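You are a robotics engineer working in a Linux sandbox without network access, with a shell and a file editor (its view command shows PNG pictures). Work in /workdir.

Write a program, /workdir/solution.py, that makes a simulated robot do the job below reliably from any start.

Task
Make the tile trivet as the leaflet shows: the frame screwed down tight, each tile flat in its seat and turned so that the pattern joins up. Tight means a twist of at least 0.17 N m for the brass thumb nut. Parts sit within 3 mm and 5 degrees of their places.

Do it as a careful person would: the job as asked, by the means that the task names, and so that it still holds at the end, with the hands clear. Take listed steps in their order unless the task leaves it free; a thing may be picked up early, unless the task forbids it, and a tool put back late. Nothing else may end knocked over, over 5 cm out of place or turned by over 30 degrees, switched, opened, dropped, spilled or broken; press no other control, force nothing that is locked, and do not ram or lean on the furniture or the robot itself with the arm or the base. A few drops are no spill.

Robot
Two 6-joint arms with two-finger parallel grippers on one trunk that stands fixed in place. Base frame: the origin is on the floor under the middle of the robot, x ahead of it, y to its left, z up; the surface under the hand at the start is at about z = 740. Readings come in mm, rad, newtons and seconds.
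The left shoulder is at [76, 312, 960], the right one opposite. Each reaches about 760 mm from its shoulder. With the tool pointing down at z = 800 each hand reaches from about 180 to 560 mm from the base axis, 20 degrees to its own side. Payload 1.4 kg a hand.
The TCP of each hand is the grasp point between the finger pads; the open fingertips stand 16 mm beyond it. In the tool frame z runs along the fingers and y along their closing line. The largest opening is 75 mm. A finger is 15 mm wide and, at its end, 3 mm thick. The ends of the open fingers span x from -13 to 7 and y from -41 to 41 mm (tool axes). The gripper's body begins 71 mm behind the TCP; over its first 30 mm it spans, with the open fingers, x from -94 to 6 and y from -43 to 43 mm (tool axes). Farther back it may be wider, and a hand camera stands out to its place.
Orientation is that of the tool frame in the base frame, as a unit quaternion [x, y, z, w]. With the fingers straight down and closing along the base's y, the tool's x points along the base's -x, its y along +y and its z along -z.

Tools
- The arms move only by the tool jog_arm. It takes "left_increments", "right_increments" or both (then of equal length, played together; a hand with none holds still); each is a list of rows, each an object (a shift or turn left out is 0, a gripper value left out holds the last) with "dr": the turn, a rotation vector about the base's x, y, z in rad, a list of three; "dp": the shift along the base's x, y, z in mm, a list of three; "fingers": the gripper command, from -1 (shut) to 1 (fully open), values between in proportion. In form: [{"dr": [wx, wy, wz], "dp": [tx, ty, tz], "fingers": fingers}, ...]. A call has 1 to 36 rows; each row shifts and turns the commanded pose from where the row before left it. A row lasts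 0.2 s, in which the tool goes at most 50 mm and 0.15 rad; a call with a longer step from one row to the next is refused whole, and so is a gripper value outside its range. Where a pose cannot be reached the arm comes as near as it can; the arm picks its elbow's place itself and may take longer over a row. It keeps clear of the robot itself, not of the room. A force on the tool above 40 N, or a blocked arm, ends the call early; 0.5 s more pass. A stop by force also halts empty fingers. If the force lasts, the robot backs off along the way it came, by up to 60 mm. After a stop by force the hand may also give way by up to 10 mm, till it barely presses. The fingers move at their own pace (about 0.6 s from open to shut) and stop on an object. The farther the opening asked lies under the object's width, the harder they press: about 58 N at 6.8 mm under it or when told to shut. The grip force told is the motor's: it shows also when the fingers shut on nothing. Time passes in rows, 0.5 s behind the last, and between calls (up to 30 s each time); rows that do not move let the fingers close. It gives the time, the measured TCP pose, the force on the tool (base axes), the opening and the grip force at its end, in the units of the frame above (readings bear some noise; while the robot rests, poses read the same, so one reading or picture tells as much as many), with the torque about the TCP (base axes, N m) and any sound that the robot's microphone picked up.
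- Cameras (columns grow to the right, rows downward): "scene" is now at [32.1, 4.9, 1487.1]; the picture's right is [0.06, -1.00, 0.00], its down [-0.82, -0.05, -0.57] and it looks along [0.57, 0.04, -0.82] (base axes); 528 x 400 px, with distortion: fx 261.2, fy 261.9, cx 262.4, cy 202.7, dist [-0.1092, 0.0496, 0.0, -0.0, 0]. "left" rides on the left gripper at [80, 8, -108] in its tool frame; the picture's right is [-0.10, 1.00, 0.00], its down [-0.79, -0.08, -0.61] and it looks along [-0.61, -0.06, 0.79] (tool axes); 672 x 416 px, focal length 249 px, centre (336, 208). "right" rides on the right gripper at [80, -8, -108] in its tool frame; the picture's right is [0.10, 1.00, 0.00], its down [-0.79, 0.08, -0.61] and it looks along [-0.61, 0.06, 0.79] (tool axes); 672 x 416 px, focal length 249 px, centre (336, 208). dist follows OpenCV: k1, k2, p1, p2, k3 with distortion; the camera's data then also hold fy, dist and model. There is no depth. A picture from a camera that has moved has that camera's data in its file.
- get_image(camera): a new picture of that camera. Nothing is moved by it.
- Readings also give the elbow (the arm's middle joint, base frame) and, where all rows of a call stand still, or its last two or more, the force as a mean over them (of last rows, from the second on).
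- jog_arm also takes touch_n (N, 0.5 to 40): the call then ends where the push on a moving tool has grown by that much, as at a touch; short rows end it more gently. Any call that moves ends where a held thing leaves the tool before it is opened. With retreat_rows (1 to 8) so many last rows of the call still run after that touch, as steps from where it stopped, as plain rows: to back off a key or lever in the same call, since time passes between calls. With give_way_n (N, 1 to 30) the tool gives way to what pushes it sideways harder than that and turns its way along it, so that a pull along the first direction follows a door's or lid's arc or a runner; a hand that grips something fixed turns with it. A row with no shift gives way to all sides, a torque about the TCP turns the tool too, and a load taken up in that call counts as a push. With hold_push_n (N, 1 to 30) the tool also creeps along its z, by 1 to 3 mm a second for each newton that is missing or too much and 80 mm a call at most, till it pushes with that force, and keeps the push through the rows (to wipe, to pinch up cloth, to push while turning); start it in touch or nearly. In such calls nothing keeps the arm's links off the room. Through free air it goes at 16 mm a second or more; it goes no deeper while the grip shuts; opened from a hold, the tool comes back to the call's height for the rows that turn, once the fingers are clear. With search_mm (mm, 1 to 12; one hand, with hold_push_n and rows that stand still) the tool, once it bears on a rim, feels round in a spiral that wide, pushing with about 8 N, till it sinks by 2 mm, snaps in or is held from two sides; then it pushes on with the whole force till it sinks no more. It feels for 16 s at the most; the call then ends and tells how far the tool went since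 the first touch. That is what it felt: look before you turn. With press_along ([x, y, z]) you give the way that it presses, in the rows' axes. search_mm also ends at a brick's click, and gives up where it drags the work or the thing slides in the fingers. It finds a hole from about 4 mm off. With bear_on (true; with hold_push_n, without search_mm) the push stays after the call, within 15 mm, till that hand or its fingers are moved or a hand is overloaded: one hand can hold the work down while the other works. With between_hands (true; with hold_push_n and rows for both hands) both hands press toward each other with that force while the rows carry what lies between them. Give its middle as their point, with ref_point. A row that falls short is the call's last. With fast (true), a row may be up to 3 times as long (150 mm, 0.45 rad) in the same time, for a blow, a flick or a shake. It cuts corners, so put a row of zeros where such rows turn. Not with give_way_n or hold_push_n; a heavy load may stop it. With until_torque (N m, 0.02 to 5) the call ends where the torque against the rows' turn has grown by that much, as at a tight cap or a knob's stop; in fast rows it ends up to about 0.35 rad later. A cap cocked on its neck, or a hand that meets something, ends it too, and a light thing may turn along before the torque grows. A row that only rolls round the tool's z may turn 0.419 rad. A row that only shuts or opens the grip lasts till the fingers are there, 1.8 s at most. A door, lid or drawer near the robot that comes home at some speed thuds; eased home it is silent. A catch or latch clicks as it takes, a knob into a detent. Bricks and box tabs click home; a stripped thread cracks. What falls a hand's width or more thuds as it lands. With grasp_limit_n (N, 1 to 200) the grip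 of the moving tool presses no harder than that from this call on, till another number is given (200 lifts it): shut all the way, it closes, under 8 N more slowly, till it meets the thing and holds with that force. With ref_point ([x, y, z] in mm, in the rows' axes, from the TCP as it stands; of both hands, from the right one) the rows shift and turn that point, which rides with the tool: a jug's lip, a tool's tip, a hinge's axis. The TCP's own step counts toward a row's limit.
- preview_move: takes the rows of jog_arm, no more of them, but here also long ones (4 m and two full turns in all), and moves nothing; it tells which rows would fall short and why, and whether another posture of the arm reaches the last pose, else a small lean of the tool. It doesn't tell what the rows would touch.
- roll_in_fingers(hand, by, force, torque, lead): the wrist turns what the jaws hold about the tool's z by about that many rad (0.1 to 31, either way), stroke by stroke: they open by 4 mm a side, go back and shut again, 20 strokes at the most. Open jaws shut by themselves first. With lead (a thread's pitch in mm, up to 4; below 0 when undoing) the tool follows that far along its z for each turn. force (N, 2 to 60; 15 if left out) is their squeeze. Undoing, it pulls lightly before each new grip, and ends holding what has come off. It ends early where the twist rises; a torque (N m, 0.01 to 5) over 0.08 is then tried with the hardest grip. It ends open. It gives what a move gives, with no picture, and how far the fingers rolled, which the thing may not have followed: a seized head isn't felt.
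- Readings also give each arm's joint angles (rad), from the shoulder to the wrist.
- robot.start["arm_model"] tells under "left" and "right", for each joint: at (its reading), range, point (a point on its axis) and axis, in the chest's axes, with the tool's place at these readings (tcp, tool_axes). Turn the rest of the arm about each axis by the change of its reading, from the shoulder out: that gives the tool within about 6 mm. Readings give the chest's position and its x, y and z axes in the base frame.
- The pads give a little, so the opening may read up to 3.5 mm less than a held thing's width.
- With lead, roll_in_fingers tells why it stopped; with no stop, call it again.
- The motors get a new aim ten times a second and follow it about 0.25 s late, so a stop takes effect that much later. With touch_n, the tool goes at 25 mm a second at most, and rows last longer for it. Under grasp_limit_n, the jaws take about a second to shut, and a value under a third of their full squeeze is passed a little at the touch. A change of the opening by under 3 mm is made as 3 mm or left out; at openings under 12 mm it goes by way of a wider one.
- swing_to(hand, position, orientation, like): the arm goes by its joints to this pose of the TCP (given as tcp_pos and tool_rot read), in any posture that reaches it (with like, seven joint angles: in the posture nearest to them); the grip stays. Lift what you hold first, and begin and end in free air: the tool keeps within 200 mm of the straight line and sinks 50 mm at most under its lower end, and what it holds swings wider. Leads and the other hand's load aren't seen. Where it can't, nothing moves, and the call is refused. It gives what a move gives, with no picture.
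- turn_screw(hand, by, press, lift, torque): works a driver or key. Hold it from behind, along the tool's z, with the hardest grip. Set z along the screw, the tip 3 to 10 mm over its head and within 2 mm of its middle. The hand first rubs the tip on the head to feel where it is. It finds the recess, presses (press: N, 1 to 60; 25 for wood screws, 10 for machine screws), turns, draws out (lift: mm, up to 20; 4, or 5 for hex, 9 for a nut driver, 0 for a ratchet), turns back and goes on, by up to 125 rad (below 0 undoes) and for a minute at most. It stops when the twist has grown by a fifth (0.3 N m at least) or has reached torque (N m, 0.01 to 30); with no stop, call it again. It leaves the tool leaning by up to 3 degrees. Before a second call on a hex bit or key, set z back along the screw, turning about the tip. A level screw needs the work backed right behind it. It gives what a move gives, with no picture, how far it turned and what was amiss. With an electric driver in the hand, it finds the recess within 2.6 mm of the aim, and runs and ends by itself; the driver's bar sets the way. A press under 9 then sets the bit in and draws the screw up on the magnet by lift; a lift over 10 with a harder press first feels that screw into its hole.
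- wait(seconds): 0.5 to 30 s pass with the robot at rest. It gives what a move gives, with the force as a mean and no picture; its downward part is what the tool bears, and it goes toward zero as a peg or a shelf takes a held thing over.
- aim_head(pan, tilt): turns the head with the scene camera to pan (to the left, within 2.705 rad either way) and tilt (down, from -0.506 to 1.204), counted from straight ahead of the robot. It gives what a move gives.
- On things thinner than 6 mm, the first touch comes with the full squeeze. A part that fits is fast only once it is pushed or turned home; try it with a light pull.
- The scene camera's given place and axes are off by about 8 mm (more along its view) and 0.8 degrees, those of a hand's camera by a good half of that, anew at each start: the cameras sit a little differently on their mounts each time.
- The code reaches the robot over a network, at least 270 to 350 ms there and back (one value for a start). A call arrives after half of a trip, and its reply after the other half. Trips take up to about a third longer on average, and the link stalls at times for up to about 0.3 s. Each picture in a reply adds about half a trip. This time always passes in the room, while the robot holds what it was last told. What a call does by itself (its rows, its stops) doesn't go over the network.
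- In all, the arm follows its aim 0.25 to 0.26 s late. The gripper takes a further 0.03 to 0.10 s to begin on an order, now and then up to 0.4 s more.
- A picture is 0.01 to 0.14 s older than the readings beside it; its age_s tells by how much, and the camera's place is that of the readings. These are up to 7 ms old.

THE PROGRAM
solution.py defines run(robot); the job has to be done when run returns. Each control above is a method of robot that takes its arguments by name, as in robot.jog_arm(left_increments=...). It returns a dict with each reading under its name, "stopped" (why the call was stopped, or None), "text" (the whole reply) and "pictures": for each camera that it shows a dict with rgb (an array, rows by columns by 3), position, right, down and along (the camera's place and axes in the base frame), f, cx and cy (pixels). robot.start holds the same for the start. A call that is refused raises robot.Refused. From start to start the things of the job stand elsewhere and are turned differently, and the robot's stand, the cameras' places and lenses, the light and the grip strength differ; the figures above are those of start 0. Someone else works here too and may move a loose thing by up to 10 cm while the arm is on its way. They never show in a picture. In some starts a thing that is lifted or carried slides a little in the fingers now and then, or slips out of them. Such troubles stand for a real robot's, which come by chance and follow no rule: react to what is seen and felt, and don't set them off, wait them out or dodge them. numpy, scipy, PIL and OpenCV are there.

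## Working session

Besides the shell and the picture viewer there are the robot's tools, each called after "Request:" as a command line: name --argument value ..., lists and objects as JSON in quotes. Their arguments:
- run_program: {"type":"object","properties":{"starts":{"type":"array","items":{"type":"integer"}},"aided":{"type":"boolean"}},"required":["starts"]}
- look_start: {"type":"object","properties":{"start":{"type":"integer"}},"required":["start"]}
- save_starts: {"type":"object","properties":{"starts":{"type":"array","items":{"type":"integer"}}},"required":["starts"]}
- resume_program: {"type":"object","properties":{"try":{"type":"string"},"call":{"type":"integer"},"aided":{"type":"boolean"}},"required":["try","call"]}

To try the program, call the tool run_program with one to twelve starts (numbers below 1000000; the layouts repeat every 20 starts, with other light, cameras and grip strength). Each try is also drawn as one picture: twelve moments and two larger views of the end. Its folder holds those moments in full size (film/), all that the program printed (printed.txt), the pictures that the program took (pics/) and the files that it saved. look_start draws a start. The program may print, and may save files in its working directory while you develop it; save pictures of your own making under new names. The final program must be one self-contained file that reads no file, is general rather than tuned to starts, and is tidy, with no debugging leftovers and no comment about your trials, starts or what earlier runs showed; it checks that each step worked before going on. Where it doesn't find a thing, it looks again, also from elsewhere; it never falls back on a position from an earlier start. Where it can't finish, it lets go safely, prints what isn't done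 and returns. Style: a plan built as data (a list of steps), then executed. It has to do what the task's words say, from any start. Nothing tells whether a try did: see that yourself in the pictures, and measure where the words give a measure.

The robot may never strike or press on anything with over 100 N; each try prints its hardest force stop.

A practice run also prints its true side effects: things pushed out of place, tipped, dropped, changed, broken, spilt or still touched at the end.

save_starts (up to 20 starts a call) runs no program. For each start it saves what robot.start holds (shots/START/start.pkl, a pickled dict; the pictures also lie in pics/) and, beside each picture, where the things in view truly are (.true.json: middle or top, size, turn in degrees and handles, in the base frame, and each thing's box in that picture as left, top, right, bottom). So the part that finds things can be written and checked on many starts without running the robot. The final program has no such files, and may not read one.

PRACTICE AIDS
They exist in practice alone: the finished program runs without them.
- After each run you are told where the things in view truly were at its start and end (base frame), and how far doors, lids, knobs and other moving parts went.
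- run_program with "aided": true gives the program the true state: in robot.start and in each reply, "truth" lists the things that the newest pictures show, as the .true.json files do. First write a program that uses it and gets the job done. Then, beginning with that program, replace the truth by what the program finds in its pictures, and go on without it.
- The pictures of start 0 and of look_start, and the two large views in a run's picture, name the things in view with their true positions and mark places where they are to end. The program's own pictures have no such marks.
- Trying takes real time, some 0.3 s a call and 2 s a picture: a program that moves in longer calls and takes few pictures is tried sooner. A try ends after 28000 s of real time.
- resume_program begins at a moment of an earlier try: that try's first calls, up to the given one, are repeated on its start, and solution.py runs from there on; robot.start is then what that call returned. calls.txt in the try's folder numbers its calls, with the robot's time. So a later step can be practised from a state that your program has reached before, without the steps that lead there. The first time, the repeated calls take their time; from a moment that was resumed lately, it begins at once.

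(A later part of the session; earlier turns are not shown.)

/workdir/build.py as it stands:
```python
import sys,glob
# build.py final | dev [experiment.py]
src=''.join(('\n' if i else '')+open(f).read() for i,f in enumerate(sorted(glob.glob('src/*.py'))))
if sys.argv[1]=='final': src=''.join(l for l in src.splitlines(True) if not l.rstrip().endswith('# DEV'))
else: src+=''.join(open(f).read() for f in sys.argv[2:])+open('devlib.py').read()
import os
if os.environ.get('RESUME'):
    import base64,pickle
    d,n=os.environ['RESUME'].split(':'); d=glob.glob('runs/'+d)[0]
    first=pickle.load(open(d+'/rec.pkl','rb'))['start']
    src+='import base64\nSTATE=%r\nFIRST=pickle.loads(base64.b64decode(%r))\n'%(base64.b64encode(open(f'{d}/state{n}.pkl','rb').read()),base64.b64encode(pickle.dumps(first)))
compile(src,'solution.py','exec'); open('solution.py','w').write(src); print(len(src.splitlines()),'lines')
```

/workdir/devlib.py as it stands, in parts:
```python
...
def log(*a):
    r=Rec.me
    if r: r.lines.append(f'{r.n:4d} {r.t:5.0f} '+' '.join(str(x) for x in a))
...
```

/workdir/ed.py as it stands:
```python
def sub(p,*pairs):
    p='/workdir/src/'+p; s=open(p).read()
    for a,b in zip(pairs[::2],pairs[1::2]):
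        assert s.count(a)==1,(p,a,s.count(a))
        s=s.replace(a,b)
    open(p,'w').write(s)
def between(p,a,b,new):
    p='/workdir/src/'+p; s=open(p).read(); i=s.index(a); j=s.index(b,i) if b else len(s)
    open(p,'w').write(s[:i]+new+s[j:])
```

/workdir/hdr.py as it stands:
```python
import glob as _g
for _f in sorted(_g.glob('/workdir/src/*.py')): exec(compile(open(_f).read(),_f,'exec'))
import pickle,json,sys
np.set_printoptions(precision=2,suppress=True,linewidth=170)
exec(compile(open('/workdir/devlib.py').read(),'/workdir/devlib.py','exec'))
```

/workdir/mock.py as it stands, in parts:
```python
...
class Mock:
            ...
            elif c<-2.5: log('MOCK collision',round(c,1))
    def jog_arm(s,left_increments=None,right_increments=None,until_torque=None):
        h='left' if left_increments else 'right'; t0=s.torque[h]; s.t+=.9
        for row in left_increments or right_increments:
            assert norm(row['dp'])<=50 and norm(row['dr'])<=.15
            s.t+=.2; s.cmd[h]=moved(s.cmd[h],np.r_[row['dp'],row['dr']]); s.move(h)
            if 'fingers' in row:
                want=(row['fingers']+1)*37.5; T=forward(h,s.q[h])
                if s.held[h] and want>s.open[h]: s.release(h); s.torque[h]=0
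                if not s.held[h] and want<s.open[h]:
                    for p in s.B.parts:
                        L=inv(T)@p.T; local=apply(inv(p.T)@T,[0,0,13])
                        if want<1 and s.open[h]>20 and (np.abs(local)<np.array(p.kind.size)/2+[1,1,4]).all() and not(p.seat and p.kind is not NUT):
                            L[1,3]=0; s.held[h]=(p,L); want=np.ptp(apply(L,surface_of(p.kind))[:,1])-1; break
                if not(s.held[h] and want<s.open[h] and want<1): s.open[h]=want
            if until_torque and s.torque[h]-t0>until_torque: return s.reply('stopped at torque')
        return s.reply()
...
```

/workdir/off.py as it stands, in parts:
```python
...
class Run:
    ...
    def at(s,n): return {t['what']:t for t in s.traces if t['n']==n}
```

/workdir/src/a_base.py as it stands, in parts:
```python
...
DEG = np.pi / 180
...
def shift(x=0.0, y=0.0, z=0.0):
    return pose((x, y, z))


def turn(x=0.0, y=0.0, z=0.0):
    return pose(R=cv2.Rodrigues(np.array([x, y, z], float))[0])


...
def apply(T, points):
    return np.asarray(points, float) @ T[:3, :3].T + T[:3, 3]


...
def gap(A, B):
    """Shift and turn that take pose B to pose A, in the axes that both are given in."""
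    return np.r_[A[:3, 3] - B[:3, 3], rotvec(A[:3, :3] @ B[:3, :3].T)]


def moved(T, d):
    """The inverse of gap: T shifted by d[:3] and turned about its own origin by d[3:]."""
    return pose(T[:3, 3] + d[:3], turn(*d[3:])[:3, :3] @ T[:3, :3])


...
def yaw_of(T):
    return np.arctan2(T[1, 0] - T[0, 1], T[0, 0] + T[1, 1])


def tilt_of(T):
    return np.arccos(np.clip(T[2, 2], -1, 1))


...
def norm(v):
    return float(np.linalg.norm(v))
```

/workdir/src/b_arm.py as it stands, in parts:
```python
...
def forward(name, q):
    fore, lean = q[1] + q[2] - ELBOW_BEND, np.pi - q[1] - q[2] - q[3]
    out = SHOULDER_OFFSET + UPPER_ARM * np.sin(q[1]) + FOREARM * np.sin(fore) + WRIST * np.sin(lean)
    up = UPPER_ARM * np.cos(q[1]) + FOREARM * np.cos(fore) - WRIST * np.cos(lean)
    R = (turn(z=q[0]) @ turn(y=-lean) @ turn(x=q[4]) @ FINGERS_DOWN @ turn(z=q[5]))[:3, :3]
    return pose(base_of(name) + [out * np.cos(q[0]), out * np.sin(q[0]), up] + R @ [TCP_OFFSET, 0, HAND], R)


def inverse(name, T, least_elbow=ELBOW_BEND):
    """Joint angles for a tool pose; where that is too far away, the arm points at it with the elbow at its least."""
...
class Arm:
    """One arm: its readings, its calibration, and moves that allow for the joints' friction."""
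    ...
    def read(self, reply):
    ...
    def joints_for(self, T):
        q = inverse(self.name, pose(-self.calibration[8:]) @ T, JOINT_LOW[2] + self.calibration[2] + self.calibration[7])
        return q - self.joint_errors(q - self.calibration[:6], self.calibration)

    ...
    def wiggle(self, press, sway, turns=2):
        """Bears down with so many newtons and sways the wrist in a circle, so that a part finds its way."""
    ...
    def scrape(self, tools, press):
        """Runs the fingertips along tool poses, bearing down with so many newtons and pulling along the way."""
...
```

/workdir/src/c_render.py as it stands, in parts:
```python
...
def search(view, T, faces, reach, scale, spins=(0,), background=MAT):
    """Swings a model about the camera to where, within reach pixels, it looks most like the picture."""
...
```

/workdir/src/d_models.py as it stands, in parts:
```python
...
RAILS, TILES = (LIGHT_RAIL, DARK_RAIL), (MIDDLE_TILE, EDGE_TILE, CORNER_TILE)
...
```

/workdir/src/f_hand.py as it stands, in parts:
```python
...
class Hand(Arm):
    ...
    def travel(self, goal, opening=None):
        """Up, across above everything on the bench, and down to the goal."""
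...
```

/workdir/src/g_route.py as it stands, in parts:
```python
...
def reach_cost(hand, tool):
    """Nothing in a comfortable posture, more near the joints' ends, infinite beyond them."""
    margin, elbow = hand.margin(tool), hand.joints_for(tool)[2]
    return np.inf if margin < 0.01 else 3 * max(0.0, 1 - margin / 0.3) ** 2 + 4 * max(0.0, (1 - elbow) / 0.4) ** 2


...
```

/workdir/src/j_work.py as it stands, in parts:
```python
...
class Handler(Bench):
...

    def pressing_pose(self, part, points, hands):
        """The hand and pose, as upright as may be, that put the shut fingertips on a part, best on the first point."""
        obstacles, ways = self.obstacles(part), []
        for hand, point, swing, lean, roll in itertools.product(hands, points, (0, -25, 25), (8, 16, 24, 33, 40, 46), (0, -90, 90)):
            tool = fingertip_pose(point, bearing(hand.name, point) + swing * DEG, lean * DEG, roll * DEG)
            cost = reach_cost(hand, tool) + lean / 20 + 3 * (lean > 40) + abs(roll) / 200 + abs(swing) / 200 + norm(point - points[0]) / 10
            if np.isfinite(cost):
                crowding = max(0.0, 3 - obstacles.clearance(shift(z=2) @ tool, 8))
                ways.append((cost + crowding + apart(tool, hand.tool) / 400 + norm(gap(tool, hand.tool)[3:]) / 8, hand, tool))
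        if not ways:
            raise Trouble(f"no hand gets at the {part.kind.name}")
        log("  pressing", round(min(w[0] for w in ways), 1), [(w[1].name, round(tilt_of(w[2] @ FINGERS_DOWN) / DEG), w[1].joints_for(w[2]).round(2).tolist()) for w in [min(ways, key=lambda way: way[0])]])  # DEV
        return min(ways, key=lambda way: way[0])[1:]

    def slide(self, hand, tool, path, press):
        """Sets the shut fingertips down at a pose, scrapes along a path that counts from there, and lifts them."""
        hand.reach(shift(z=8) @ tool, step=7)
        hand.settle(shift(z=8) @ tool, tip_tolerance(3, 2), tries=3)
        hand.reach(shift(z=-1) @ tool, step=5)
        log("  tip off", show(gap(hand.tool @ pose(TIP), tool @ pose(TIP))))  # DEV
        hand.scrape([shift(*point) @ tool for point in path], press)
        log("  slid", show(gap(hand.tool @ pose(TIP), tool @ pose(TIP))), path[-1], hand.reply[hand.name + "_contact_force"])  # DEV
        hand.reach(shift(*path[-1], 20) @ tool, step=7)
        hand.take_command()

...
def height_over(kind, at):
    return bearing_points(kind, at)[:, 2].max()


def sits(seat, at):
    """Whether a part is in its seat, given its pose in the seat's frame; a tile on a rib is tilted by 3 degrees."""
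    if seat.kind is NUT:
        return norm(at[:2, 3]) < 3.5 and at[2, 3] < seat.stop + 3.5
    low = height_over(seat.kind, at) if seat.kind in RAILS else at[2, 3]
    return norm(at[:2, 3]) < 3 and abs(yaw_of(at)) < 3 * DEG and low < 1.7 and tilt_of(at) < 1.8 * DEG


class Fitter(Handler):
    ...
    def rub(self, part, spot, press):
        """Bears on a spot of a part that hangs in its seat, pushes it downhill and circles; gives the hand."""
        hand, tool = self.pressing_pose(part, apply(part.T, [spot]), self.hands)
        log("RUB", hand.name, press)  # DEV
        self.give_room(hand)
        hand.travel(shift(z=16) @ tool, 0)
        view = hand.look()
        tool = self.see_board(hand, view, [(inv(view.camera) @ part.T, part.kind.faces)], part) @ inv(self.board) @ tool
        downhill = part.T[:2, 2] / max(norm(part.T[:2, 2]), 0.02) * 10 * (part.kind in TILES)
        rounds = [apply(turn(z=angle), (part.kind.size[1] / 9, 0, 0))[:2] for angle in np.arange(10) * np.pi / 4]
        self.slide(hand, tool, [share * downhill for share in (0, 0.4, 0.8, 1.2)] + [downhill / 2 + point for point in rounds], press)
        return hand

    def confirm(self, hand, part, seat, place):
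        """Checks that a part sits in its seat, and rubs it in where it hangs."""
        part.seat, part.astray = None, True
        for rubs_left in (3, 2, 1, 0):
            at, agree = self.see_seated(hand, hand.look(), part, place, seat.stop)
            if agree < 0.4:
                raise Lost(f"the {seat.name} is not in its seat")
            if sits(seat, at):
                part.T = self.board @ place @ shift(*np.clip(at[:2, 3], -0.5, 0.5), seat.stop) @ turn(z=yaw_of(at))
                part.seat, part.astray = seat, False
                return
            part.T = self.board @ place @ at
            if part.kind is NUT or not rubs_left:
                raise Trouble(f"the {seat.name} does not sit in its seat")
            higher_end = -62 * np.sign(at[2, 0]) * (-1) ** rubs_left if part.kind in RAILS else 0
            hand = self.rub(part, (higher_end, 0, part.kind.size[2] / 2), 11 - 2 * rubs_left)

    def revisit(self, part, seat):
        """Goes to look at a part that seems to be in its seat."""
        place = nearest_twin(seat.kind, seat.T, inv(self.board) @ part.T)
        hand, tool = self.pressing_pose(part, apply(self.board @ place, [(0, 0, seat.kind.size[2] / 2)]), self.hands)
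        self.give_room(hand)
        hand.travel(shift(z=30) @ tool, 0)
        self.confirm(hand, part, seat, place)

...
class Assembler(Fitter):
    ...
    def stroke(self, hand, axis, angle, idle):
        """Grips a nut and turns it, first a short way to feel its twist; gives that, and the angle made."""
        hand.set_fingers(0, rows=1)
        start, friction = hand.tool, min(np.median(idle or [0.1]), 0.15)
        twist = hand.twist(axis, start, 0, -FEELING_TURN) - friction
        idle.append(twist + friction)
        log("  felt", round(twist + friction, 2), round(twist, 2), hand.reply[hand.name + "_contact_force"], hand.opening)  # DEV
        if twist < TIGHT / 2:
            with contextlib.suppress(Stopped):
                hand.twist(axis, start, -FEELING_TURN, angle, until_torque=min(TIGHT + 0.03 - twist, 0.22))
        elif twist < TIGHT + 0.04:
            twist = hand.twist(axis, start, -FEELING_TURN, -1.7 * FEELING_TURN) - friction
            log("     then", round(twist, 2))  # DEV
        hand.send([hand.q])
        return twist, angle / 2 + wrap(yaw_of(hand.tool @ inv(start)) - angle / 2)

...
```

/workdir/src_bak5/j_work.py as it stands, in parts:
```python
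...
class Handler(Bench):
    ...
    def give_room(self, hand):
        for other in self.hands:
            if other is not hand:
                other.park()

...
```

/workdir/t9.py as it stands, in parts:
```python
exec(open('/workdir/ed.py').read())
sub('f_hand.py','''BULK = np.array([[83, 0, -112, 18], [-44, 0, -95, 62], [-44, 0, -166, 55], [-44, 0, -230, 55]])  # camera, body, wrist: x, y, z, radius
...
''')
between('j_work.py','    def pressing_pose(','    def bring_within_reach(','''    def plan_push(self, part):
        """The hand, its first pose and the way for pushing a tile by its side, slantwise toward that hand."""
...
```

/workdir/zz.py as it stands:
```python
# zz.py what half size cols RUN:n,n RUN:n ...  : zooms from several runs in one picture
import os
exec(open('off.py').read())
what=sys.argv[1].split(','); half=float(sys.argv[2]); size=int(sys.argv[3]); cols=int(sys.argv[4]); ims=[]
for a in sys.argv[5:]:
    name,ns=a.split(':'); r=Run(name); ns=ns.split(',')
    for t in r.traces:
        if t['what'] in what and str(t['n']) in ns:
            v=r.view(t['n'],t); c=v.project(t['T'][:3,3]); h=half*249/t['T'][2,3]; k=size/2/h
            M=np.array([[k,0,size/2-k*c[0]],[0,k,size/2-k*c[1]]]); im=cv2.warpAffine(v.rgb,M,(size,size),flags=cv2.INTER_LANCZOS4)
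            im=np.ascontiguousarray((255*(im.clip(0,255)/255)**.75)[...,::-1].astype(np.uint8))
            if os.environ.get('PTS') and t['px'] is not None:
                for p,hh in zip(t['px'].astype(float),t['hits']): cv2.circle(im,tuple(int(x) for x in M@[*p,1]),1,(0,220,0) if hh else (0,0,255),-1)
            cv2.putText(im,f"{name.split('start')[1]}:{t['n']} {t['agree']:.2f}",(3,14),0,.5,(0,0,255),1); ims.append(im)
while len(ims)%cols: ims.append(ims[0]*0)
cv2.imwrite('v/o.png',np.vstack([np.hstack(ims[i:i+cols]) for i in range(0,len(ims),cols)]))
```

```bash
cd /workdir; for s in 1 5 7 9; do echo "== $s"; awk '/pressing/{p=1} /TAKE|INSERT/{p=0} p||/HANG|TROUBLE|STOPPED/' runs/030_start$s/log.txt | grep -v -E "board|found|weak" | sed 's/true .* \[/[/' | cut -c1-150; done
```

```text
== 1
  40    82   pressing 6.6 [('right', 40, [0.32, 1.29, 0.83, 0.36, 0.05, 1.45])]
  42   103   pressing 5.0 [('right', 40, [0.32, 1.29, 0.83, 0.36, 0.05, 1.45])]
  42   103 DRAG edge tile [684.8 -50.0 753.8 | 0.3 -1.2 -9.8] [ -0. -60.   0.] [688.0, -36.0, 754.0] yaw-99.0 tilt0
  45   110   tip off [-0.4 0.5 0.5 | -0.1 0.0 0.0]
  46   115   slid [0.6 -64.4 0.0 | -0.4 -0.1 -0.6] [ -0. -60.] [-0.2, -0.7, 1.1]
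  49   118   dragged to [685.8 -116.4 753.5 | 0.3 -1.2 -10.8] [691.0, -103.0, 754.0] yaw-100.0 tilt0
  75   170 HANG (3, 0)
  97   206   pressing 1.3 [('right', 24, [0.44, 0.97, 1.17, 0.62, 0.0, -0.06])]
  97   206 RUB right 5
 101   215   tip off [-0.4 2.2 -0.9 | 0.2 -0.3 0.1]
 102   220   slid [-9.4 1.8 -3.0 | -0.4 1.6 0.3] [-1.1  4.1] [-4.3, -0.9, 2.2]
 105   223   seated [-0.2 -0.6 0.8 | -0.4 -0.0 -0.3] height 1.0 1.0 [534.0, -75.0, 764.0] yaw-90.0 tilt0
 105   223 CHECKPOINT 105 mid
 105   223 HANG (0, -3)
 129   256   pressing 1.2 [('right', 8, [0.35, 1.1, 0.92, 1.01, 0.01, 1.42])]
 129   256 RUB right 5
 133   266   tip off [0.8 1.2 1.4 | 0.0 -0.4 0.2]
 134   268 STOPPED stopped in row 7 (right hand): the force on the tool passed its limit at 40 N (the readings are from after the stop); the commanded
 134   268 TROUBLE mid : the right arm was stopped in row 7 (right hand): the force on the tool passed its limit at 40 N (the readings are from after 
 142   283   pressing 2.4 [('right', 8, [0.36, 1.11, 0.91, 1.01, 0.01, 1.42])]
 144   300   seated [-0.7 0.6 0.8 | 0.3 0.4 -0.1] height 1.1 1.0 [532.0, -75.0, 764.0] yaw-90.0 tilt0
 144   300 CHECKPOINT 144 mid
 144   300 HANG (-2.5, 2.5)
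 164   330   pressing 1.2 [('right', 8, [0.36, 1.11, 0.91, 1.02, 0.01, 1.42])]
 164   330 RUB right 5
 168   341   tip off [3.8 1.4 3.5 | 0.1 -0.9 0.1]
 169   345   slid [-4.3 -2.7 -1.1 | -0.4 1.5 0.4] [ 3.5 -1.1] [-3.2, -1.9, 2.6]
 172   349   seated [-0.2 0.3 1.6 | 1.0 1.1 -0.1] height 2.5 1.0 [533.0, -76.0, 764.0] yaw-90.0 tilt0
 172   349 CHECKPOINT 172 mid
 172   349 cpu 38
== 5
  40    79   pressing 5.9 [('left', 40, [-0.36, 1.29, 0.8, 0.31, -0.02, -1.54])]
  42   100   pressing 4.5 [('left', 40, [-0.36, 1.3, 0.79, 0.32, -0.02, -1.54])]
  42   100 DRAG edge tile [700.1 24.4 751.6 | 0.1 -0.4 -72.9] [-30.  52.   0.] [692.0, 19.0, 754.0] yaw-163.0 tilt0
  45   108   tip off [-0.2 -0.3 0.7 | 0.1 -0.1 -0.1]
  46   112   slid [-32.2 53.3 0.7 | 0.5 0.7 -0.3] [-30.  52.] [-1.1, -0.6, 0.6]
  49   116   dragged to [669.1 79.2 752.4 | 1.0 -0.6 -72.8] [661.0, 73.0, 754.0] yaw-163.0 tilt0
  70   158 HANG (3, 0)
  95   206   pressing 1.0 [('right', 8, [0.36, 1.04, 1.03, 0.91, 0.02, 1.46])]
  95   206 RUB right 5
 101   219   tip off [1.1 1.8 -0.2 | 0.1 -0.5 0.0]
 102   224   slid [-9.6 -1.6 -2.1 | -0.8 1.7 0.1] [-1.1  4.1] [-4.2, -1.4, -0.9]
 105   227   seated [-0.1 0.4 1.6 | 1.2 1.3 -0.0] height 2.7 0.97 [533.0, -76.0, 764.0] yaw-90.0 tilt0
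 105   227   pressing 0.9 [('right', 8, [0.36, 1.04, 1.04, 0.91, 0.02, 1.46])]
 105   227 RUB right 7
 109   236   tip off [0.8 0.6 -0.9 | 0.0 0.1 -0.2]
 110   240   slid [-0.1 -2.8 -1.3 | -0.5 1.6 0.3] [7.6 0.5] [-2.8, -0.9, 4.8]
 113   244   seated [0.1 0.4 1.1 | 0.8 1.2 -0.2] height 2.0 0.96 [533.0, -75.0, 764.0] yaw-90.0 tilt0
 113   244 CHECKPOINT 113 mid
 113   244 HANG (0, -3)
 133   274   pressing 1.0 [('right', 16, [0.44, 1.08, 0.94, 0.83, 0.01, -0.02])]
 133   274 RUB right 5
 138   285   tip off [-1.5 -0.4 -0.0 | -0.3 -0.1 -0.1]
 139   289   slid [-3.5 3.8 -1.9 | -1.2 1.5 0.0] [3.5 8.9] [-2.5, -0.6, 0.6]
 142   293   seated [-0.3 0.1 1.1 | -0.6 0.3 -0.1] height 1.5 0.96 [533.0, -74.0, 764.0] yaw-90.0 tilt0
 142   293 CHECKPOINT 142 mid
 142   293 HANG (-2.5, 2.5)
 166   325   pressing 1.0 [('right', 16, [0.45, 1.08, 0.93, 0.83, 0.01, -0.02])]
 166   325 RUB right 5
 170   335   tip off [1.3 1.4 0.1 | -0.1 -0.4 0.0]
 171   339 STOPPED stopped in row 16 (right hand): the force on the tool passed its limit at 40 N (the readings are from after the stop); the commande
 171   339 TROUBLE mid : the right arm was stopped in row 16 (right hand): the force on the tool passed its limit at 40 N (the readings are from after
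 179   354   pressing 2.2 [('right', 8, [0.36, 1.04, 1.04, 0.9, 0.03, 1.46])]
 181   372   seated [-0.3 0.6 2.0 | 1.4 1.8 -0.2] height 3.5 0.96 [533.0, -75.0, 764.0] yaw-90.0 tilt0
 181   372   pressing 0.9 [('right', 8, [0.36, 1.04, 1.04, 0.91, 0.02, 1.46])]
 181   372 RUB right 5
 185   380   tip off [2.0 1.2 0.4 | 0.2 -0.4 0.1]
 186   384   slid [3.3 -0.9 1.7 | -0.0 0.7 0.3] [7.9 0.9] [-4.0, -1.1, -0.1]
 189   387   seated [0.1 0.4 1.2 | 1.0 1.1 -0.1] height 2.1 0.92 [533.0, -75.0, 764.0] yaw-90.0 tilt0
 189   387 CHECKPOINT 189 mid
 189   387 cpu 40
== 7
  40    80   pressing 9.5 [('left', 46, [-0.31, 1.3, 0.87, 0.22, -0.04, -1.53])]
  42   101   pressing 8.0 [('left', 46, [-0.31, 1.31, 0.87, 0.21, -0.04, -1.53])]
  42   101 DRAG corner tile [711.6 32.1 751.7 | 0.5 -0.6 -71.3] [-52.  30.   0.] [702.0, 36.0, 754.0] yaw-71.0 tilt0
  44   106   tip off [1.5 -1.2 0.4 | -0.3 -0.7 0.1]
  45   110   slid [-53.5 30.2 0.0 | 0.1 0.3 -0.4] [-52.  30.] [0.2, -0.3, -0.3]
  48   114   dragged to [660.6 60.3 751.1 | 0.7 -0.3 -71.5] [649.0, 65.0, 754.0] yaw-71.0 tilt0
  48   114   pressing 2.5 [('left', 40, [-0.29, 1.16, 1.1, 0.23, -0.04, -1.52])]
  50   119   pressing 2.5 [('left', 40, [-0.3, 1.15, 1.12, 0.23, -0.04, -1.52])]
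  50   119 DRAG corner tile [658.6 58.9 751.2 | 0.2 -0.5 -72.0] [ 0. 30.  0.] [649.0, 65.0, 754.0] yaw-71.0 tilt0
  52   124   tip off [0.8 -0.3 1.3 | -0.2 -0.2 -0.2]
  53   128   slid [1.4 34.7 0.7 | 0.7 0.0 0.7] [ 0. 30.] [-0.7, 1.0, 2.0]
  56   131   dragged to [659.9 94.9 751.2 | 0.1 -0.5 -71.0] [650.0, 100.0, 754.0] yaw-70.0 tilt0
  75   174 HANG (3, 0)
 109   229 HANG (0, -3)
 133   264   pressing 1.1 [('right', 8, [0.35, 1.1, 0.93, 1.01, 0.02, 1.41])]
 133   264 RUB right 5
 138   276   tip off [-0.4 2.2 0.5 | 0.1 -0.1 0.3]
 139   281   slid [-2.2 7.3 -1.4 | -0.5 1.2 0.3] [3.8 8.9] [-3.3, -0.5, -0.2]
 142   285   seated [-0.3 1.0 1.2 | 0.8 1.3 -0.0] height 2.2 0.99 [533.0, -74.0, 764.0] yaw-180.0 tilt0
 142   285 CHECKPOINT 142 mid
 142   285 HANG (-2.5, 2.5)
 163   318   pressing 1.2 [('right', 8, [0.36, 1.1, 0.93, 1.01, 0.02, 1.41])]
 163   318 RUB right 5
 168   330   tip off [1.2 0.5 1.2 | -0.1 -0.3 0.3]
 169   335   slid [2.0 0.4 -0.8 | -0.3 1.2 0.5] [8.9 3.8] [-2.8, -0.3, 1.6]
 172   338   seated [-0.2 0.5 1.6 | 1.2 1.9 -0.3] height 3.0 0.96 [533.0, -75.0, 764.0] yaw-180.0 tilt0
 172   338   pressing 1.1 [('right', 8, [0.36, 1.11, 0.91, 1.02, 0.02, 1.41])]
 172   338 RUB right 7
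 177   349   tip off [0.9 -1.2 -0.8 | 0.1 -0.2 -0.1]
 178   354   slid [0.2 -0.2 -0.9 | -0.4 1.5 0.5] [8.1 1.1] [-0.2, -1.0, 3.1]
 181   357   seated [-0.2 0.6 1.6 | 1.2 1.5 -0.1] height 2.8 0.94 [533.0, -75.0, 764.0] yaw-180.0 tilt0
 181   357   pressing 1.1 [('right', 8, [0.36, 1.11, 0.91, 1.02, 0.02, 1.41])]
 181   357 RUB right 9
 186   368   tip off [-0.1 -0.5 -0.4 | 0.1 -0.0 0.2]
 187   373   slid [-3.5 -1.2 -0.8 | -0.5 2.3 0.6] [7.9 0.8] [-0.5, 0.0, 4.3]
 190   376   seated [-0.2 0.6 1.7 | 1.1 1.5 -0.1] height 2.8 0.95 [534.0, -75.0, 764.0] yaw180.0 tilt0
 190   376 TROUBLE mid : the middle tile does not sit in its seat 
 199   393   pressing 2.4 [('right', 8, [0.35, 1.11, 0.91, 1.01, 0.02, 1.41])]
 201   411   seated [-0.3 0.6 1.7 | 1.1 1.5 -0.1] height 2.8 0.98 [534.0, -75.0, 764.0] yaw180.0 tilt0
 201   411   pressing 1.1 [('right', 8, [0.36, 1.11, 0.91, 1.02, 0.02, 1.41])]
 201   411 RUB right 5
 205   420   tip off [-0.6 0.7 -0.7 | -0.1 0.2 0.3]
 206   424   slid [4.0 -0.1 1.8 | -0.2 1.0 0.3] [7.8 0.8] [-6.1, -2.1, -0.1]
 209   428   seated [-0.1 0.5 1.6 | 1.1 1.5 -0.3] height 2.7 0.93 [534.0, -75.0, 764.0] yaw180.0 tilt0
 209   428   pressing 1.1 [('right', 8, [0.36, 1.11, 0.91, 1.02, 0.02, 1.41])]
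 209   428 RUB right 7
 213   436   tip off [-0.3 -0.1 -0.5 | 0.1 0.0 0.1]
 214   441   slid [2.6 3.0 3.5 | -0.2 0.8 0.6] [7.9 0.9] [-5.5, -2.1, 0.5]
 217   444   seated [-0.3 1.0 1.3 | 0.9 1.1 0.0] height 2.2 0.97 [534.0, -74.0, 764.0] yaw180.0 tilt0
 217   444 CHECKPOINT 217 mid
 217   444 cpu 41
== 9
  40    80   pressing 7.7 [('left', 40, [-0.4, 1.28, 0.82, 0.39, -0.29, 1.86])]
  43   103   pressing 5.8 [('left', 40, [-0.4, 1.28, 0.83, 0.38, -0.29, 1.86])]
  43   103 DRAG edge tile [707.0 14.0 753.3 | -0.1 0.5 -117.7] [-42.4  42.4   0. ] [698.0, 14.0, 754.0] yaw152.0 tilt0
  46   109   tip off [1.1 -0.2 1.0 | -0.1 -0.1 0.0]
  47   113   slid [-47.2 44.1 -0.5 | -0.0 1.0 0.3] [-42.4  42.4] [-2.7, 1.0, 0.7]
  50   117   dragged to [659.8 57.9 753.4 | -0.4 0.1 -117.3] [652.0, 60.0, 754.0] yaw153.0 tilt0
  70   158 HANG (3, 0)
  94   204   pressing 0.9 [('right', 16, [0.44, 1.07, 0.95, 0.81, 0.02, -0.01])]
  94   204 RUB right 5
  99   215   tip off [0.4 1.0 -0.3 | 0.0 -0.4 -0.1]
 100   217 STOPPED stopped in row 6 (right hand): the force on the tool passed its limit at 40 N (the readings are from after the stop); the commanded
 100   217 TROUBLE mid : the right arm was stopped in row 6 (right hand): the force on the tool passed its limit at 40 N (the readings are from after 
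 108   231   pressing 2.2 [('right', 16, [0.44, 1.07, 0.96, 0.8, 0.02, -0.01])]
 110   249   seated [-0.7 -0.5 0.5 | -0.4 -0.0 -0.1] height 0.6 0.99 [532.0, -76.0, 764.0] yaw-90.0 tilt0
 110   249 CHECKPOINT 110 mid
 110   249 HANG (0, -3)
 130   278 HANG (-2.5, 2.5)
 150   306   pressing 0.9 [('right', 16, [0.45, 1.07, 0.95, 0.81, 0.02, -0.01])]
 150   306 RUB right 5
 154   314   tip off [0.9 2.9 1.2 | 0.2 -0.3 -0.3]
 155   319   slid [-2.3 -6.9 -1.4 | -0.9 1.6 -0.3] [ 3.5 -1.1] [-2.3, -1.5, 1.9]
 158   322   seated [-0.1 -0.8 0.8 | -0.5 0.2 -0.2] height 1.2 1.0 [533.0, -76.0, 764.0] yaw-90.0 tilt0
 158   322 CHECKPOINT 158 mid
 158   322 cpu 39
```

```bash
cd /workdir && cat > t.py <<'EOF'
exec(open('off.py').read())
np.set_printoptions(precision=1,suppress=True,linewidth=200)
for name,n in (('030_start1',134),('030_start5',171),('030_start9',100)):
    r=Run(name); c=r.calls[n-1]; print(name,c[2]['text'][:330].replace('\n',' | '))
    print([ (k,c[2][k]) for k in c[2] if 'right' in k and ('force' in k or 'torque' in k)])
    class R: start=r.calls[n-2][2]
    a=Arm(R,'right'); q0=a.q; T=None
    m=[m for m in r.R['moves'] if m[0]==n-1][-1]; cmd=forward('right',m[3][-1])
    for row in c[1]['right_increments']:
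        cmd=moved(cmd,np.r_[row['dp'],row['dr']]); print('   ',(inverse('right',cmd)-q0)*1000, gap(cmd,forward('right',q0))[:3])
    a.read(c[2]); print(' end',(a.q-q0)*1000)
EOF
python3 t.py | cut -c1-420 | head -70
```

```text
030_start1 time_s: 268.2 | left_tcp_pos: [240.5, 391.6, 1001.4] | left_tool_rot: [-0.16, 0.978, 0.014, 0.13] | left_contact_force: [-0.7, 0.2, 0.0] | left_wrist_torque: [0.02, -0.01, -0.01] | left_opening: 75.0 | left_finger_force: 0.0 | left_joint angles: [-0.48, -0.332, 0.0, 2.002, 1.215, 1.518, -0.148] | left_elbow: [0.9, 269.0, 1210.0] | right_tcp_pos: 
[('right_contact_force', [0.7, 0.6, 0.5]), ('right_wrist_torque', [0.02, 0.0, 0.01]), ('right_finger_force', 0.2)]
    [-5.7 35.8 -1.6 23.8 -2.6  7.7] [ -9.3  -7.  -17.7]
    [-11.4  71.5  -3.3  47.6  -5.2  15.4] [-19.3 -14.  -34.7]
    [-11.4  71.5  -3.3  47.6  -5.2  15.4] [-19.3 -14.  -34.7]
    [ 30.2  76.3 -19.8  36.2   3.5  27.3] [-22.1   8.9 -32.7]
    [ 37.7  82.9 -32.7  42.1   2.4  34.7] [-22.4  12.7 -32.9]
    [ 45.2  89.9 -46.   48.3   1.4  42.1] [-22.7  16.5 -33. ]
    [-21.9 110.  -86.3  63.1 -48.4 -10.3] [ -2.6 -21.6 -35.1]
    [  8.1  69.  -64.3  48.5 -22.4   9.7] [ -4.9  -1.3 -19.3]
    [ 38.1  28.1 -42.3  33.9   3.6  29.7] [-8.5 18.8 -3.2]
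    [39.2 12.7  2.4 58.9 -5.5 26.3] [-23.5  11.6  -7.8]
    [ 15.5 -10.4  53.3  51.7 -26.4   0.1] [-26.7  -6.4 -10.1]
    [ -9.6 -28.1  80.8  15.7 -46.8 -15.7] [-17.6 -20.1  -9.1]
    [-23.4  47.1  33.9  22.5 -54.5 -15.3] [-15.9 -28.1 -33.9]
    [-24.5  64.5  -7.5  -2.5 -45.1 -11.9] [ -1.5 -22.  -31.9]
    [  0.4  88.4 -58.3   5.9 -24.2  16.3] [  1.5  -3.4 -30.1]
    [ 24.5 108.2 -89.2  44.   -4.1  30.2] [ -8.3   9.9 -31.6]
    [ 38.1  28.1 -42.3  33.9   3.6  29.7] [-8.5 18.8 -3.2]
    [ 38.1  28.1 -42.3  33.9   3.6  29.7] [-8.5 18.8 -3.2]
    [ 11.9  41.6 -76.4  41.2  -0.6  15.5] [ 2.8  7.7 -1.4]
 end [ 12.5  20.2 -32.5   9.3  -1.9  22.6]
030_start5 time_s: 338.6 | left_tcp_pos: [231.5, 398.5, 999.9] | left_tool_rot: [-0.149, 0.978, 0.033, 0.139] | left_contact_force: [0.2, -0.2, -1.4] | left_wrist_torque: [-0.01, 0.0, -0.02] | left_opening: 75.1 | left_finger_force: 0.1 | left_joint angles: [-0.508, -0.38, 0.0, 2.042, 1.196, 1.536, -0.201] | left_elbow: [-7.9, 262.1, 1204.9] | right_tcp_pos
[('right_contact_force', [1.8, 1.1, -0.3]), ('right_wrist_torque', [0.02, -0.04, -0.01]), ('right_finger_force', 0.0)]
    [-5.9  2.4 17.2 21.9 12.2 -5.7] [-9.2 -5.9 -6.4]
    [-11.9   4.7  34.5  43.8  24.5 -11.4] [-18.5 -11.7 -12.3]
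    [-11.9   4.7  34.5  43.8  24.5 -11.4] [-18.5 -11.7 -12.3]
    [-35.   71.3 -17.3  31.9 -17.3 -37. ] [ -4.6 -27.2 -31.8]
    [-42.4  77.9 -30.   37.6 -15.2 -44.1] [ -2.  -30.2 -31.9]
    [-49.7  84.9 -43.3  43.7 -13.1 -51.1] [  0.6 -33.1 -32. ]
    [  5.9 102.3 -82.6  42.7  24.9  12.7] [ -7.6   4.9 -30.5]
    [ 16.9 106.1 -80.6  75.2  30.9  22.7] [-19.2   7.2 -33.2]
    [18.9 10.9 -2.5 53.8 18.1 25.4] [-19.    6.2  -5.9]
    [  2.3 -12.1  49.3  52.2   5.    6.2] [-23.8  -9.   -8. ]
    [-27.2 -31.4  81.4  19.3  -4.4 -30.6] [-14.6 -24.7  -6.5]
    [-40.9 -30.2  76.9 -21.  -17.5 -42.7] [ -0.6 -29.1  -5.2]
    [-42.8  56.6   2.1  -5.5  -4.  -45.4] [  1.8 -26.8 -29. ]
    [-25.1  80.  -48.9  -3.2   8.7 -24.3] [  6.3 -11.3 -27.4]
    [  3.4 101.4 -84.2  32.   18.2  10.8] [ -3.5   4.2 -29.5]
    [ 16.9 106.1 -80.6  75.2  30.9  22.7] [-19.2   7.2 -33.2]
    [ 16.9 106.1 -80.6  75.2  30.9  22.7] [-19.2   7.2 -33.2]
    [ -8.6  39.1 -76.   43.2   6.2  -6.5] [ 6.1 -1.3 -0.2]
 end [-22.5  16.1 -16.1  -2.3  18.  -15.9]
030_start9 time_s: 216.7 | left_tcp_pos: [234.9, 398.4, 1002.2] | left_tool_rot: [-0.179, 0.975, 0.017, 0.133] | left_contact_force: [0.1, -0.3, -0.1] | left_wrist_torque: [0.05, -0.01, 0.0] | left_opening: 75.1 | left_finger_force: 0.0 | left_joint angles: [-0.527, -0.346, 0.0, 2.009, 1.215, 1.513, -0.155] | left_elbow: [0.1, 265.0, 1208.0] | right_tcp_pos
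[('right_contact_force', [-2.3, -0.7, 1.2]), ('right_wrist_torque', [-0.01, -0.02, 0.01]), ('right_finger_force', 0.1)]
    [-5.6 35.4 -6.3 24.5 11.6 -9.9] [ -8.7  -5.7 -16.7]
    [-11.1  70.7 -12.6  48.9  23.2 -19.9] [-17.9 -11.5 -32.9]
    [-11.1  70.7 -12.6  48.9  23.2 -19.9] [-17.9 -11.5 -32.9]
    [ 17.7 -25.3  71.1  34.1  10.1  22.3] [-28.1  -0.5  -7.2]
    [ 21.4 -44.1 107.2  16.5   9.   25.9] [-32.3  -0.6  -7.2]
    [ 25.1 -62.  141.8  -0.2   8.   29.4] [-36.4  -0.6  -7.2]
    [-18.7  68.8 -27.7  -6.    2.6 -25.5] [  2.1 -10.7 -27.3]
    [ 30.8  75.2 -22.5  48.4  26.2  33.4] [-26.7  11.2 -32.5]
    [ 33.  -18.   52.   27.3  13.5  36.1] [-26.7  10.2  -5.6]
    [ 17.2 -38.8  99.6  28.3   0.1  17.8] [-31.7  -4.7  -7.9]
    [-12.3 -56.8 129.   -2.9  -9.3 -19.4] [-22.5 -20.2  -6.4]
    [-26.1 -58.5 124.5 -45.7 -22.6 -31.4] [ -7.5 -24.1  -3.5]
    [-28.3  28.9  52.3 -29.3  -9.3 -34.1] [ -5.4 -22.1 -27.9]
    [-11.4  50.1   5.5 -29.6   3.8 -13.9] [ -0.6  -6.9 -26.1]
    [ 17.2  69.7 -26.2   3.4  13.2  21.6] [-10.4   8.5 -28.2]
    [ 30.8  75.2 -22.5  48.4  26.2  33.4] [-26.7  11.2 -32.5]
    [ 30.8  75.2 -22.5  48.4  26.2  33.4] [-26.7  11.2 -32.5]
    [  5.7   8.3 -17.7  15.2   1.1   4.5] [-1.4  3.1  0.2]
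 end [ 5.3 -7.  19.4  4.9  0.2 -0.4]
```

```bash
cd /workdir && PTS=1 python3 zz.py seated 50 420 3 030_start7:190,142 030_start5:181,142 030_start1:105,172 && grep -E "seated" runs/030_start*/log.txt | cut -c6-120 | awk '{print}' | head -5
```

```text
030_start1/log.txt:  97   206   seated [1.8 -0.1 3.3 | -0.2 -4.8 1.0] height 5.5 0.97 true middle [537.0, -75.0, 76
030_start1/log.txt: 105   223   seated [-0.2 -0.6 0.8 | -0.4 -0.0 -0.3] height 1.0 1.0 true middle [534.0, -75.0, 7
030_start1/log.txt: 129   256   seated [-0.0 -2.8 2.4 | -4.8 -0.3 -0.1] height 4.6 0.98 true middle [533.0, -78.0, 
030_start1/log.txt: 144   300   seated [-0.7 0.6 0.8 | 0.3 0.4 -0.1] height 1.1 1.0 true middle [532.0, -75.0, 764.
030_start1/log.txt: 164   330   seated [-0.7 2.6 2.2 | 4.9 -0.4 1.4] height 4.6 0.96 true middle [532.0, -72.0, 766
```

View /workdir/v/o.png

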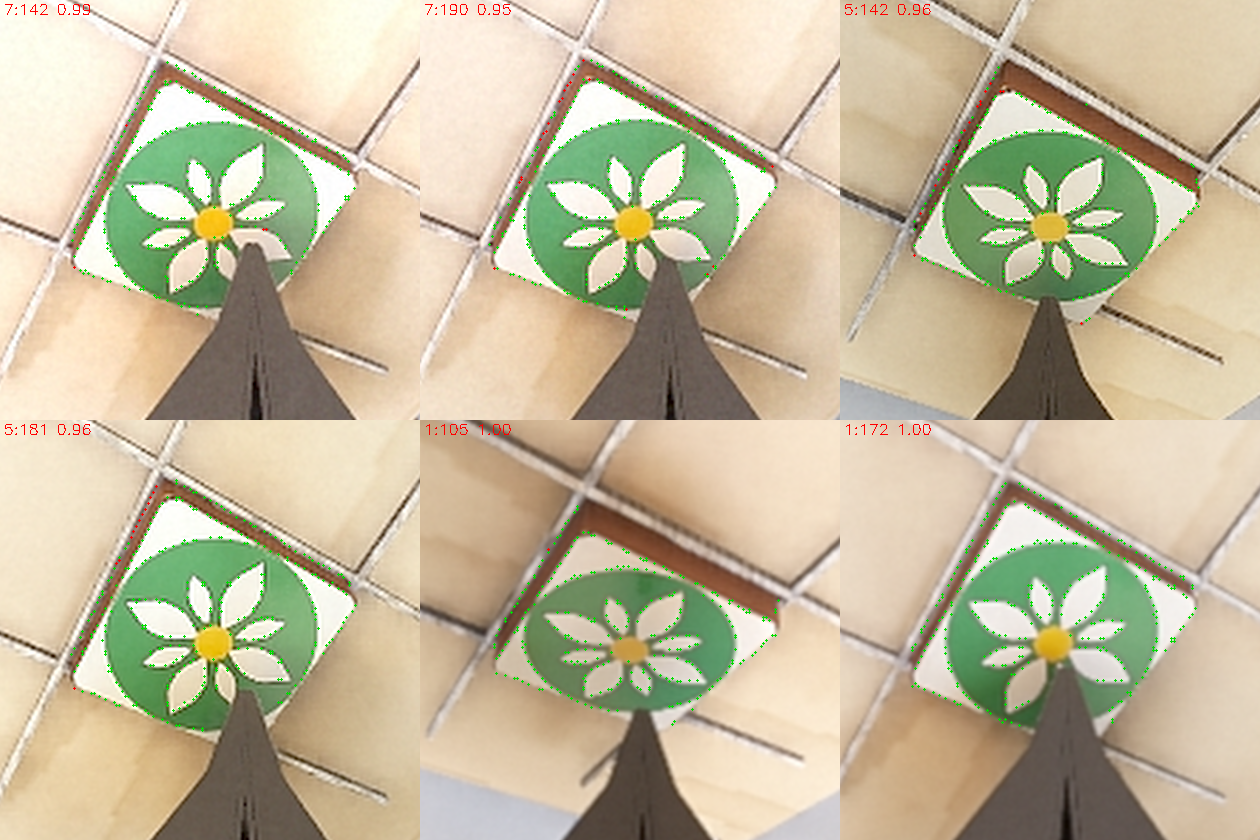

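```bash
cd /workdir && cat > t.py <<'EOF'
import re,glob,numpy as np
np.set_printoptions(precision=1,suppress=True,linewidth=200)
D={}
for f in sorted(glob.glob('runs/02[0-9]*/log.txt')+glob.glob('runs/030*/log.txt')):
    for l in open(f):
        m=re.search(r'seated \[(.*) \| (.*)\] height (\S+) (\S+) true (middle|edge t|corner) \[(.*)\] yaw(\S+) tilt(\d+)',l)
        if not m: continue
        p=np.array(m[1].split(),float); a=np.array(m[2].split(),float); z=float(m[6].split(',')[2])
        if float(m[4])<.4: continue
        D.setdefault((z,int(m[8]),f[5:8]=='030'),[]).append((np.hypot(*a[:2]),p[2],abs(a[2])))
for k in sorted(D):
    v=np.array(D[k]); print(k,len(v),'tilt',np.percentile(v[:,0],[0,10,50,90,100]),'z',np.percentile(v[:,1],[0,10,50,90,100]),'yaw',v[:,2].max())
EOF
python3 t.py
```

```text
(754.0, 0, False) 92 tilt [0.  0.  0.1 0.2 0.4] z [-2.  -1.  -0.7  4.1  5.5] yaw 0.0
(764.0, 0, False) 87 tilt [0.  0.2 0.5 1.  1.4] z [-2.1 -0.9 -0.1  0.6  1.5] yaw 1.2
(764.0, 0, True) 19 tilt [0.3 0.4 1.5 2.  2.3] z [0.2 0.5 1.2 1.7 2. ] yaw 0.3
(766.0, 5, False) 16 tilt [3.  3.3 4.  4.5 4.7] z [1.2 1.2 1.9 3.7 3.7] yaw 0.6
(766.0, 5, True) 9 tilt [4.3 4.6 4.8 4.9 5. ] z [2.  2.1 2.5 3.2 3.3] yaw 2.1
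(768.0, 7, True) 1 tilt [6.5 6.5 6.5 6.5 6.5] z [4.2 4.2 4.2 4.2 4.2] yaw 0.1
```

```bash
cd /workdir && cat > /tmp/e.py <<'EOF'
exec(open('/workdir/ed.py').read())
sub('j_work.py','''    def pressing_pose(self, part, points, hands):
        """The hand and pose, as upright as may be, that put the shut fingertips on a part, best on the first point."""''',
'''    def pressing_pose(self, part, points, hands, rolls=(0, -90, 90)):
        """The hand and pose that put the shut fingertips on a part, best on the first point; leaning far, they slip."""''',
'''(0, -25, 25), (8, 16, 24, 33, 40, 46), (0, -90, 90)):''','''(0, -25, 25), (24, 33, 40, 46), rolls):''',
'''cost = reach_cost(hand, tool) + lean / 20 + 3 * (lean > 40) + abs(roll) / 200 + abs(swing) / 200 + norm(point - points[0]) / 10
''','''cost = reach_cost(hand, tool) + 2 * max(0.0, 1.25 - hand.joints_for(tool)[2]) + lean / 30 + 3 * (lean > 40)
            cost += (abs(roll) + abs(swing)) / 200 + norm(point - points[0]) / 10
''',
'''    def slide(self, hand, tool, path, press):''','''    def slide(self, hand, tool, path, press, sway=0):''',
'''        hand.scrape([shift(*point) @ tool for point in path], press)
''','''        with contextlib.suppress(Stopped):
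            hand.scrape([shift(*point) @ tool for point in path], press)
            if sway:
                hand.wiggle(press / 2, sway, 1)
''',
'''pushes it downhill and circles; gives the hand."""''','''pushes it downhill and sways it."""''',
'''max(norm(part.T[:2, 2]), 0.02) * 10 * (part.kind in TILES)
        rounds = [apply(turn(z=angle), (part.kind.size[1] / 9, 0, 0))[:2] for angle in np.arange(10) * np.pi / 4]
        self.slide(hand, tool, [share * downhill for share in (0, 0.4, 0.8, 1.2)] + [downhill / 2 + point for point in rounds], press)
        return hand
''','''max(norm(part.T[:2, 2]), 0.02) * (part.kind in TILES)
        self.slide(hand, tool, np.outer(np.linspace(0, 8, 5), downhill), press, 6)

    def go_to_see(self, part, place):
        """Brings a hand's camera before a part that is at a place on the base; gives that hand."""
        hand, tool = self.pressing_pose(part, apply(self.board @ place, [(0, 0, part.kind.size[2] / 2)]), self.hands, (0,))
        self.give_room(hand)
        hand.travel(shift(z=30) @ tool, 0)
        return hand
''',
'''            hand = self.rub(part, (higher_end, 0, part.kind.size[2] / 2), 11 - 2 * rubs_left)
''','''            self.rub(part, (higher_end, 0, part.kind.size[2] / 2), 11 - 2 * rubs_left)
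            hand = self.go_to_see(part, place)
''',
'''        hand, tool = self.pressing_pose(part, apply(self.board @ place, [(0, 0, seat.kind.size[2] / 2)]), self.hands)
        self.give_room(hand)
        hand.travel(shift(z=30) @ tool, 0)
        self.confirm(hand, part, seat, place)''','''        self.confirm(self.go_to_see(part, place), part, seat, place)''',
'''    low = height_over(seat.kind, at) if seat.kind in RAILS else at[2, 3]
    return norm(at[:2, 3]) < 3 and abs(yaw_of(at)) < 3 * DEG and low < 1.7 and tilt_of(at) < 1.8 * DEG''',
'''    if seat.kind in RAILS:
        flat = height_over(seat.kind, at) < 1.7 and tilt_of(at) < 1.8 * DEG
    else:
        flat = at[2, 3] < 2.1 and tilt_of(at) < 2.2 * DEG
    return flat and norm(at[:2, 3]) < 3 and abs(yaw_of(at)) < 3 * DEG''',
'a tile on a rib is tilted by 3 degrees','a tile on a rib is tilted by 4 degrees')
EOF
python3 /tmp/e.py; python3 build.py dev; python3 zz.py part,held 22 200 7 025_start11:441,445,696,722,724,726,728,737,817,820,830,843 025_start0:$(grep -A2 "TAKE thumb" runs/025_start0/log.txt | awk '{print $1+2}' | head -3 | tr '\n' ',') ; grep -E "TAKE thumb|odd|with|TROUBLE|DROPPED|held anew" runs/025_start11/log.txt | awk '$1>430 && $1<850' | cut -c1-170 | head -50
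```

```text
2375 lines
 438   814 TAKE thumb nut right lean33 side0 az-15 tip[-1.6  0.  -2.5] final cost3.7
 441   825   odd 0.8 0.99 82
 441   825   with right lean-37 side0 az4 tip[-6.3  0.   1.6] rough to [330. -60.] cost7.8 [395.5 -389.4 750.6 | 3.1 -81.7 2.7] true brass  [395.0, -400.0, 751.0] yaw-82.
 445   833   odd 0.85 0.91 82
 457   851   held anew 0.68 None [4.1 2.4 -5.8 | 0.0 0.1 0.0]
 464   869 TAKE thumb nut right lean33 side0 az45 tip[-1.6  0.  -2.5] final cost3.7
 466   876   with right lean33 side0 az45 tip[-1.6  0.  -2.5] final cost3.7 [339.9 -55.7 745.0 | -0.0 0.0 104.7] true brass  [341.0, -74.0, 748.0] yaw50.0 tilt0
 478   891   held anew 1.0 None [0.0 -0.2 -0.8 | -0.0 0.0 0.0]
 479   893 TROUBLE put on the far right nut : the right arm was stopped in row 5 (right hand): the held thing left the tool; the commanded pose is now the measured one 
 482   897 DROPPED thumb nut [338.5 -65.  828.8]
 485   904 TAKE thumb nut right lean40 side0 az45 tip[-0.7  0.  -2.5] final cost4.3
 487   919   odd 0.85 0.74 82
 487   919   with right lean40 side0 az45 tip[-0.7  0.  -2.5] final cost4.3 [343.6 -54.1 745.4 | 0.1 0.0 0.0] true brass  [346.0, -72.0, 748.0] yaw41.0 tilt0
 496   932   held anew 0.92 None [-0.1 -0.2 0.1 | 0.0 0.1 -0.0]
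 694  1341 TAKE thumb nut right lean24 side0 az-75 tip[-2.8  0.  -2.5] final cost3.3
 696  1349   odd 0.6 0.95 84
 696  1349   with right lean-37 side0 az-94 tip[-6.3  0.   1.6] rough to [330. -60.] cost7.1 [535.2 -480.2 749.2 | -63.4 64.2 67.9] true brass  [535.0, -484.0, 751.0] yaw
 698  1355   odd 0.74 0.8 83
 700  1359   odd 0.64 0.73 82
 702  1363   odd 0.73 0.78 82
 705  1367   odd 0.76 0.82 83
 708  1372   odd 0.73 0.73 82
 712  1379   held anew 0.82 None [-0.7 0.2 2.4 | -0.0 0.0 -0.0]
 719  1398 TAKE thumb nut left lean12 side0 az-60 tip[-4.4  0.  -2.5] final cost3.0
 722  1414   with left lean12 side0 az-45 tip[-4.4  0.  -2.5] final cost3.0 [336.2 -57.4 746.5 | -0.0 -0.0 104.8] true brass  [340.0, -70.0, 748.0] yaw105.0 tilt180
 737  1432   held anew 0.9 None [0.9 0.1 -1.6 | 0.0 -0.1 -0.0]
 778  1496 TROUBLE put on the near left nut : the thumb nut does not go in 
 790  1522 TAKE thumb nut right lean44 side0 az-15 tip[-0.1  0.  -2.5] final cost4.8
 792  1536   with right lean48 side0 az-15 tip[ 0.   0.  -2.5] final cost5.1 [706.4 -445.0 757.5 | 0.0 -0.0 0.0] true brass  [623.0, -117.0, 777.0] yaw-35.0 tilt0
 808  1556   held anew 1.0 None [0.7 -0.3 -0.9 | 0.0 0.0 -0.0]
 809  1560 TROUBLE put on the near left nut : the right arm was stopped in row 12 (right hand): the held thing left the tool; the commanded pose is now the measured one 
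 812  1564 DROPPED thumb nut [ 688.6 -256.2  829.4]
 815  1570 TAKE thumb nut right lean40 side0 az0 tip[-0.7  0.  -2.5] final cost4.3
 817  1584   odd 0.77 0.92 81
 817  1584 TAKE thumb nut right lean-37 side0 az51 tip[-6.3  0.   1.6] rough to [290. -60.] cost8.7
 819  1592 TROUBLE put on the near left nut : no hand can take the thumb nut 
 827  1607 TAKE thumb nut right lean40 side0 az0 tip[-0.7  0.  -2.5] final cost4.3
 829  1620   odd 0.8 0.89 81
 829  1620 TAKE thumb nut right lean-37 side0 az51 tip[-6.3  0.   1.6] rough to [290. -60.] cost8.3
 831  1628 TROUBLE put on the near left nut : no hand can take the thumb nut 
 839  1643 TAKE thumb nut right lean40 side0 az0 tip[-0.7  0.  -2.5] final cost4.3
 841  1656   odd 0.79 0.87 82
 841  1656   with right lean40 side0 az-0 tip[-0.7  0.  -2.5] final cost5.7 [656.5 -295.2 751.6 | 0.1 -1.0 -0.0] true brass  [623.0, -117.0, 777.0] yaw-35.0 tilt0
 843  1660   odd 0.74 0.91 82
 843  1660 TROUBLE put on the near left nut : the thumb nut has been moved 
```

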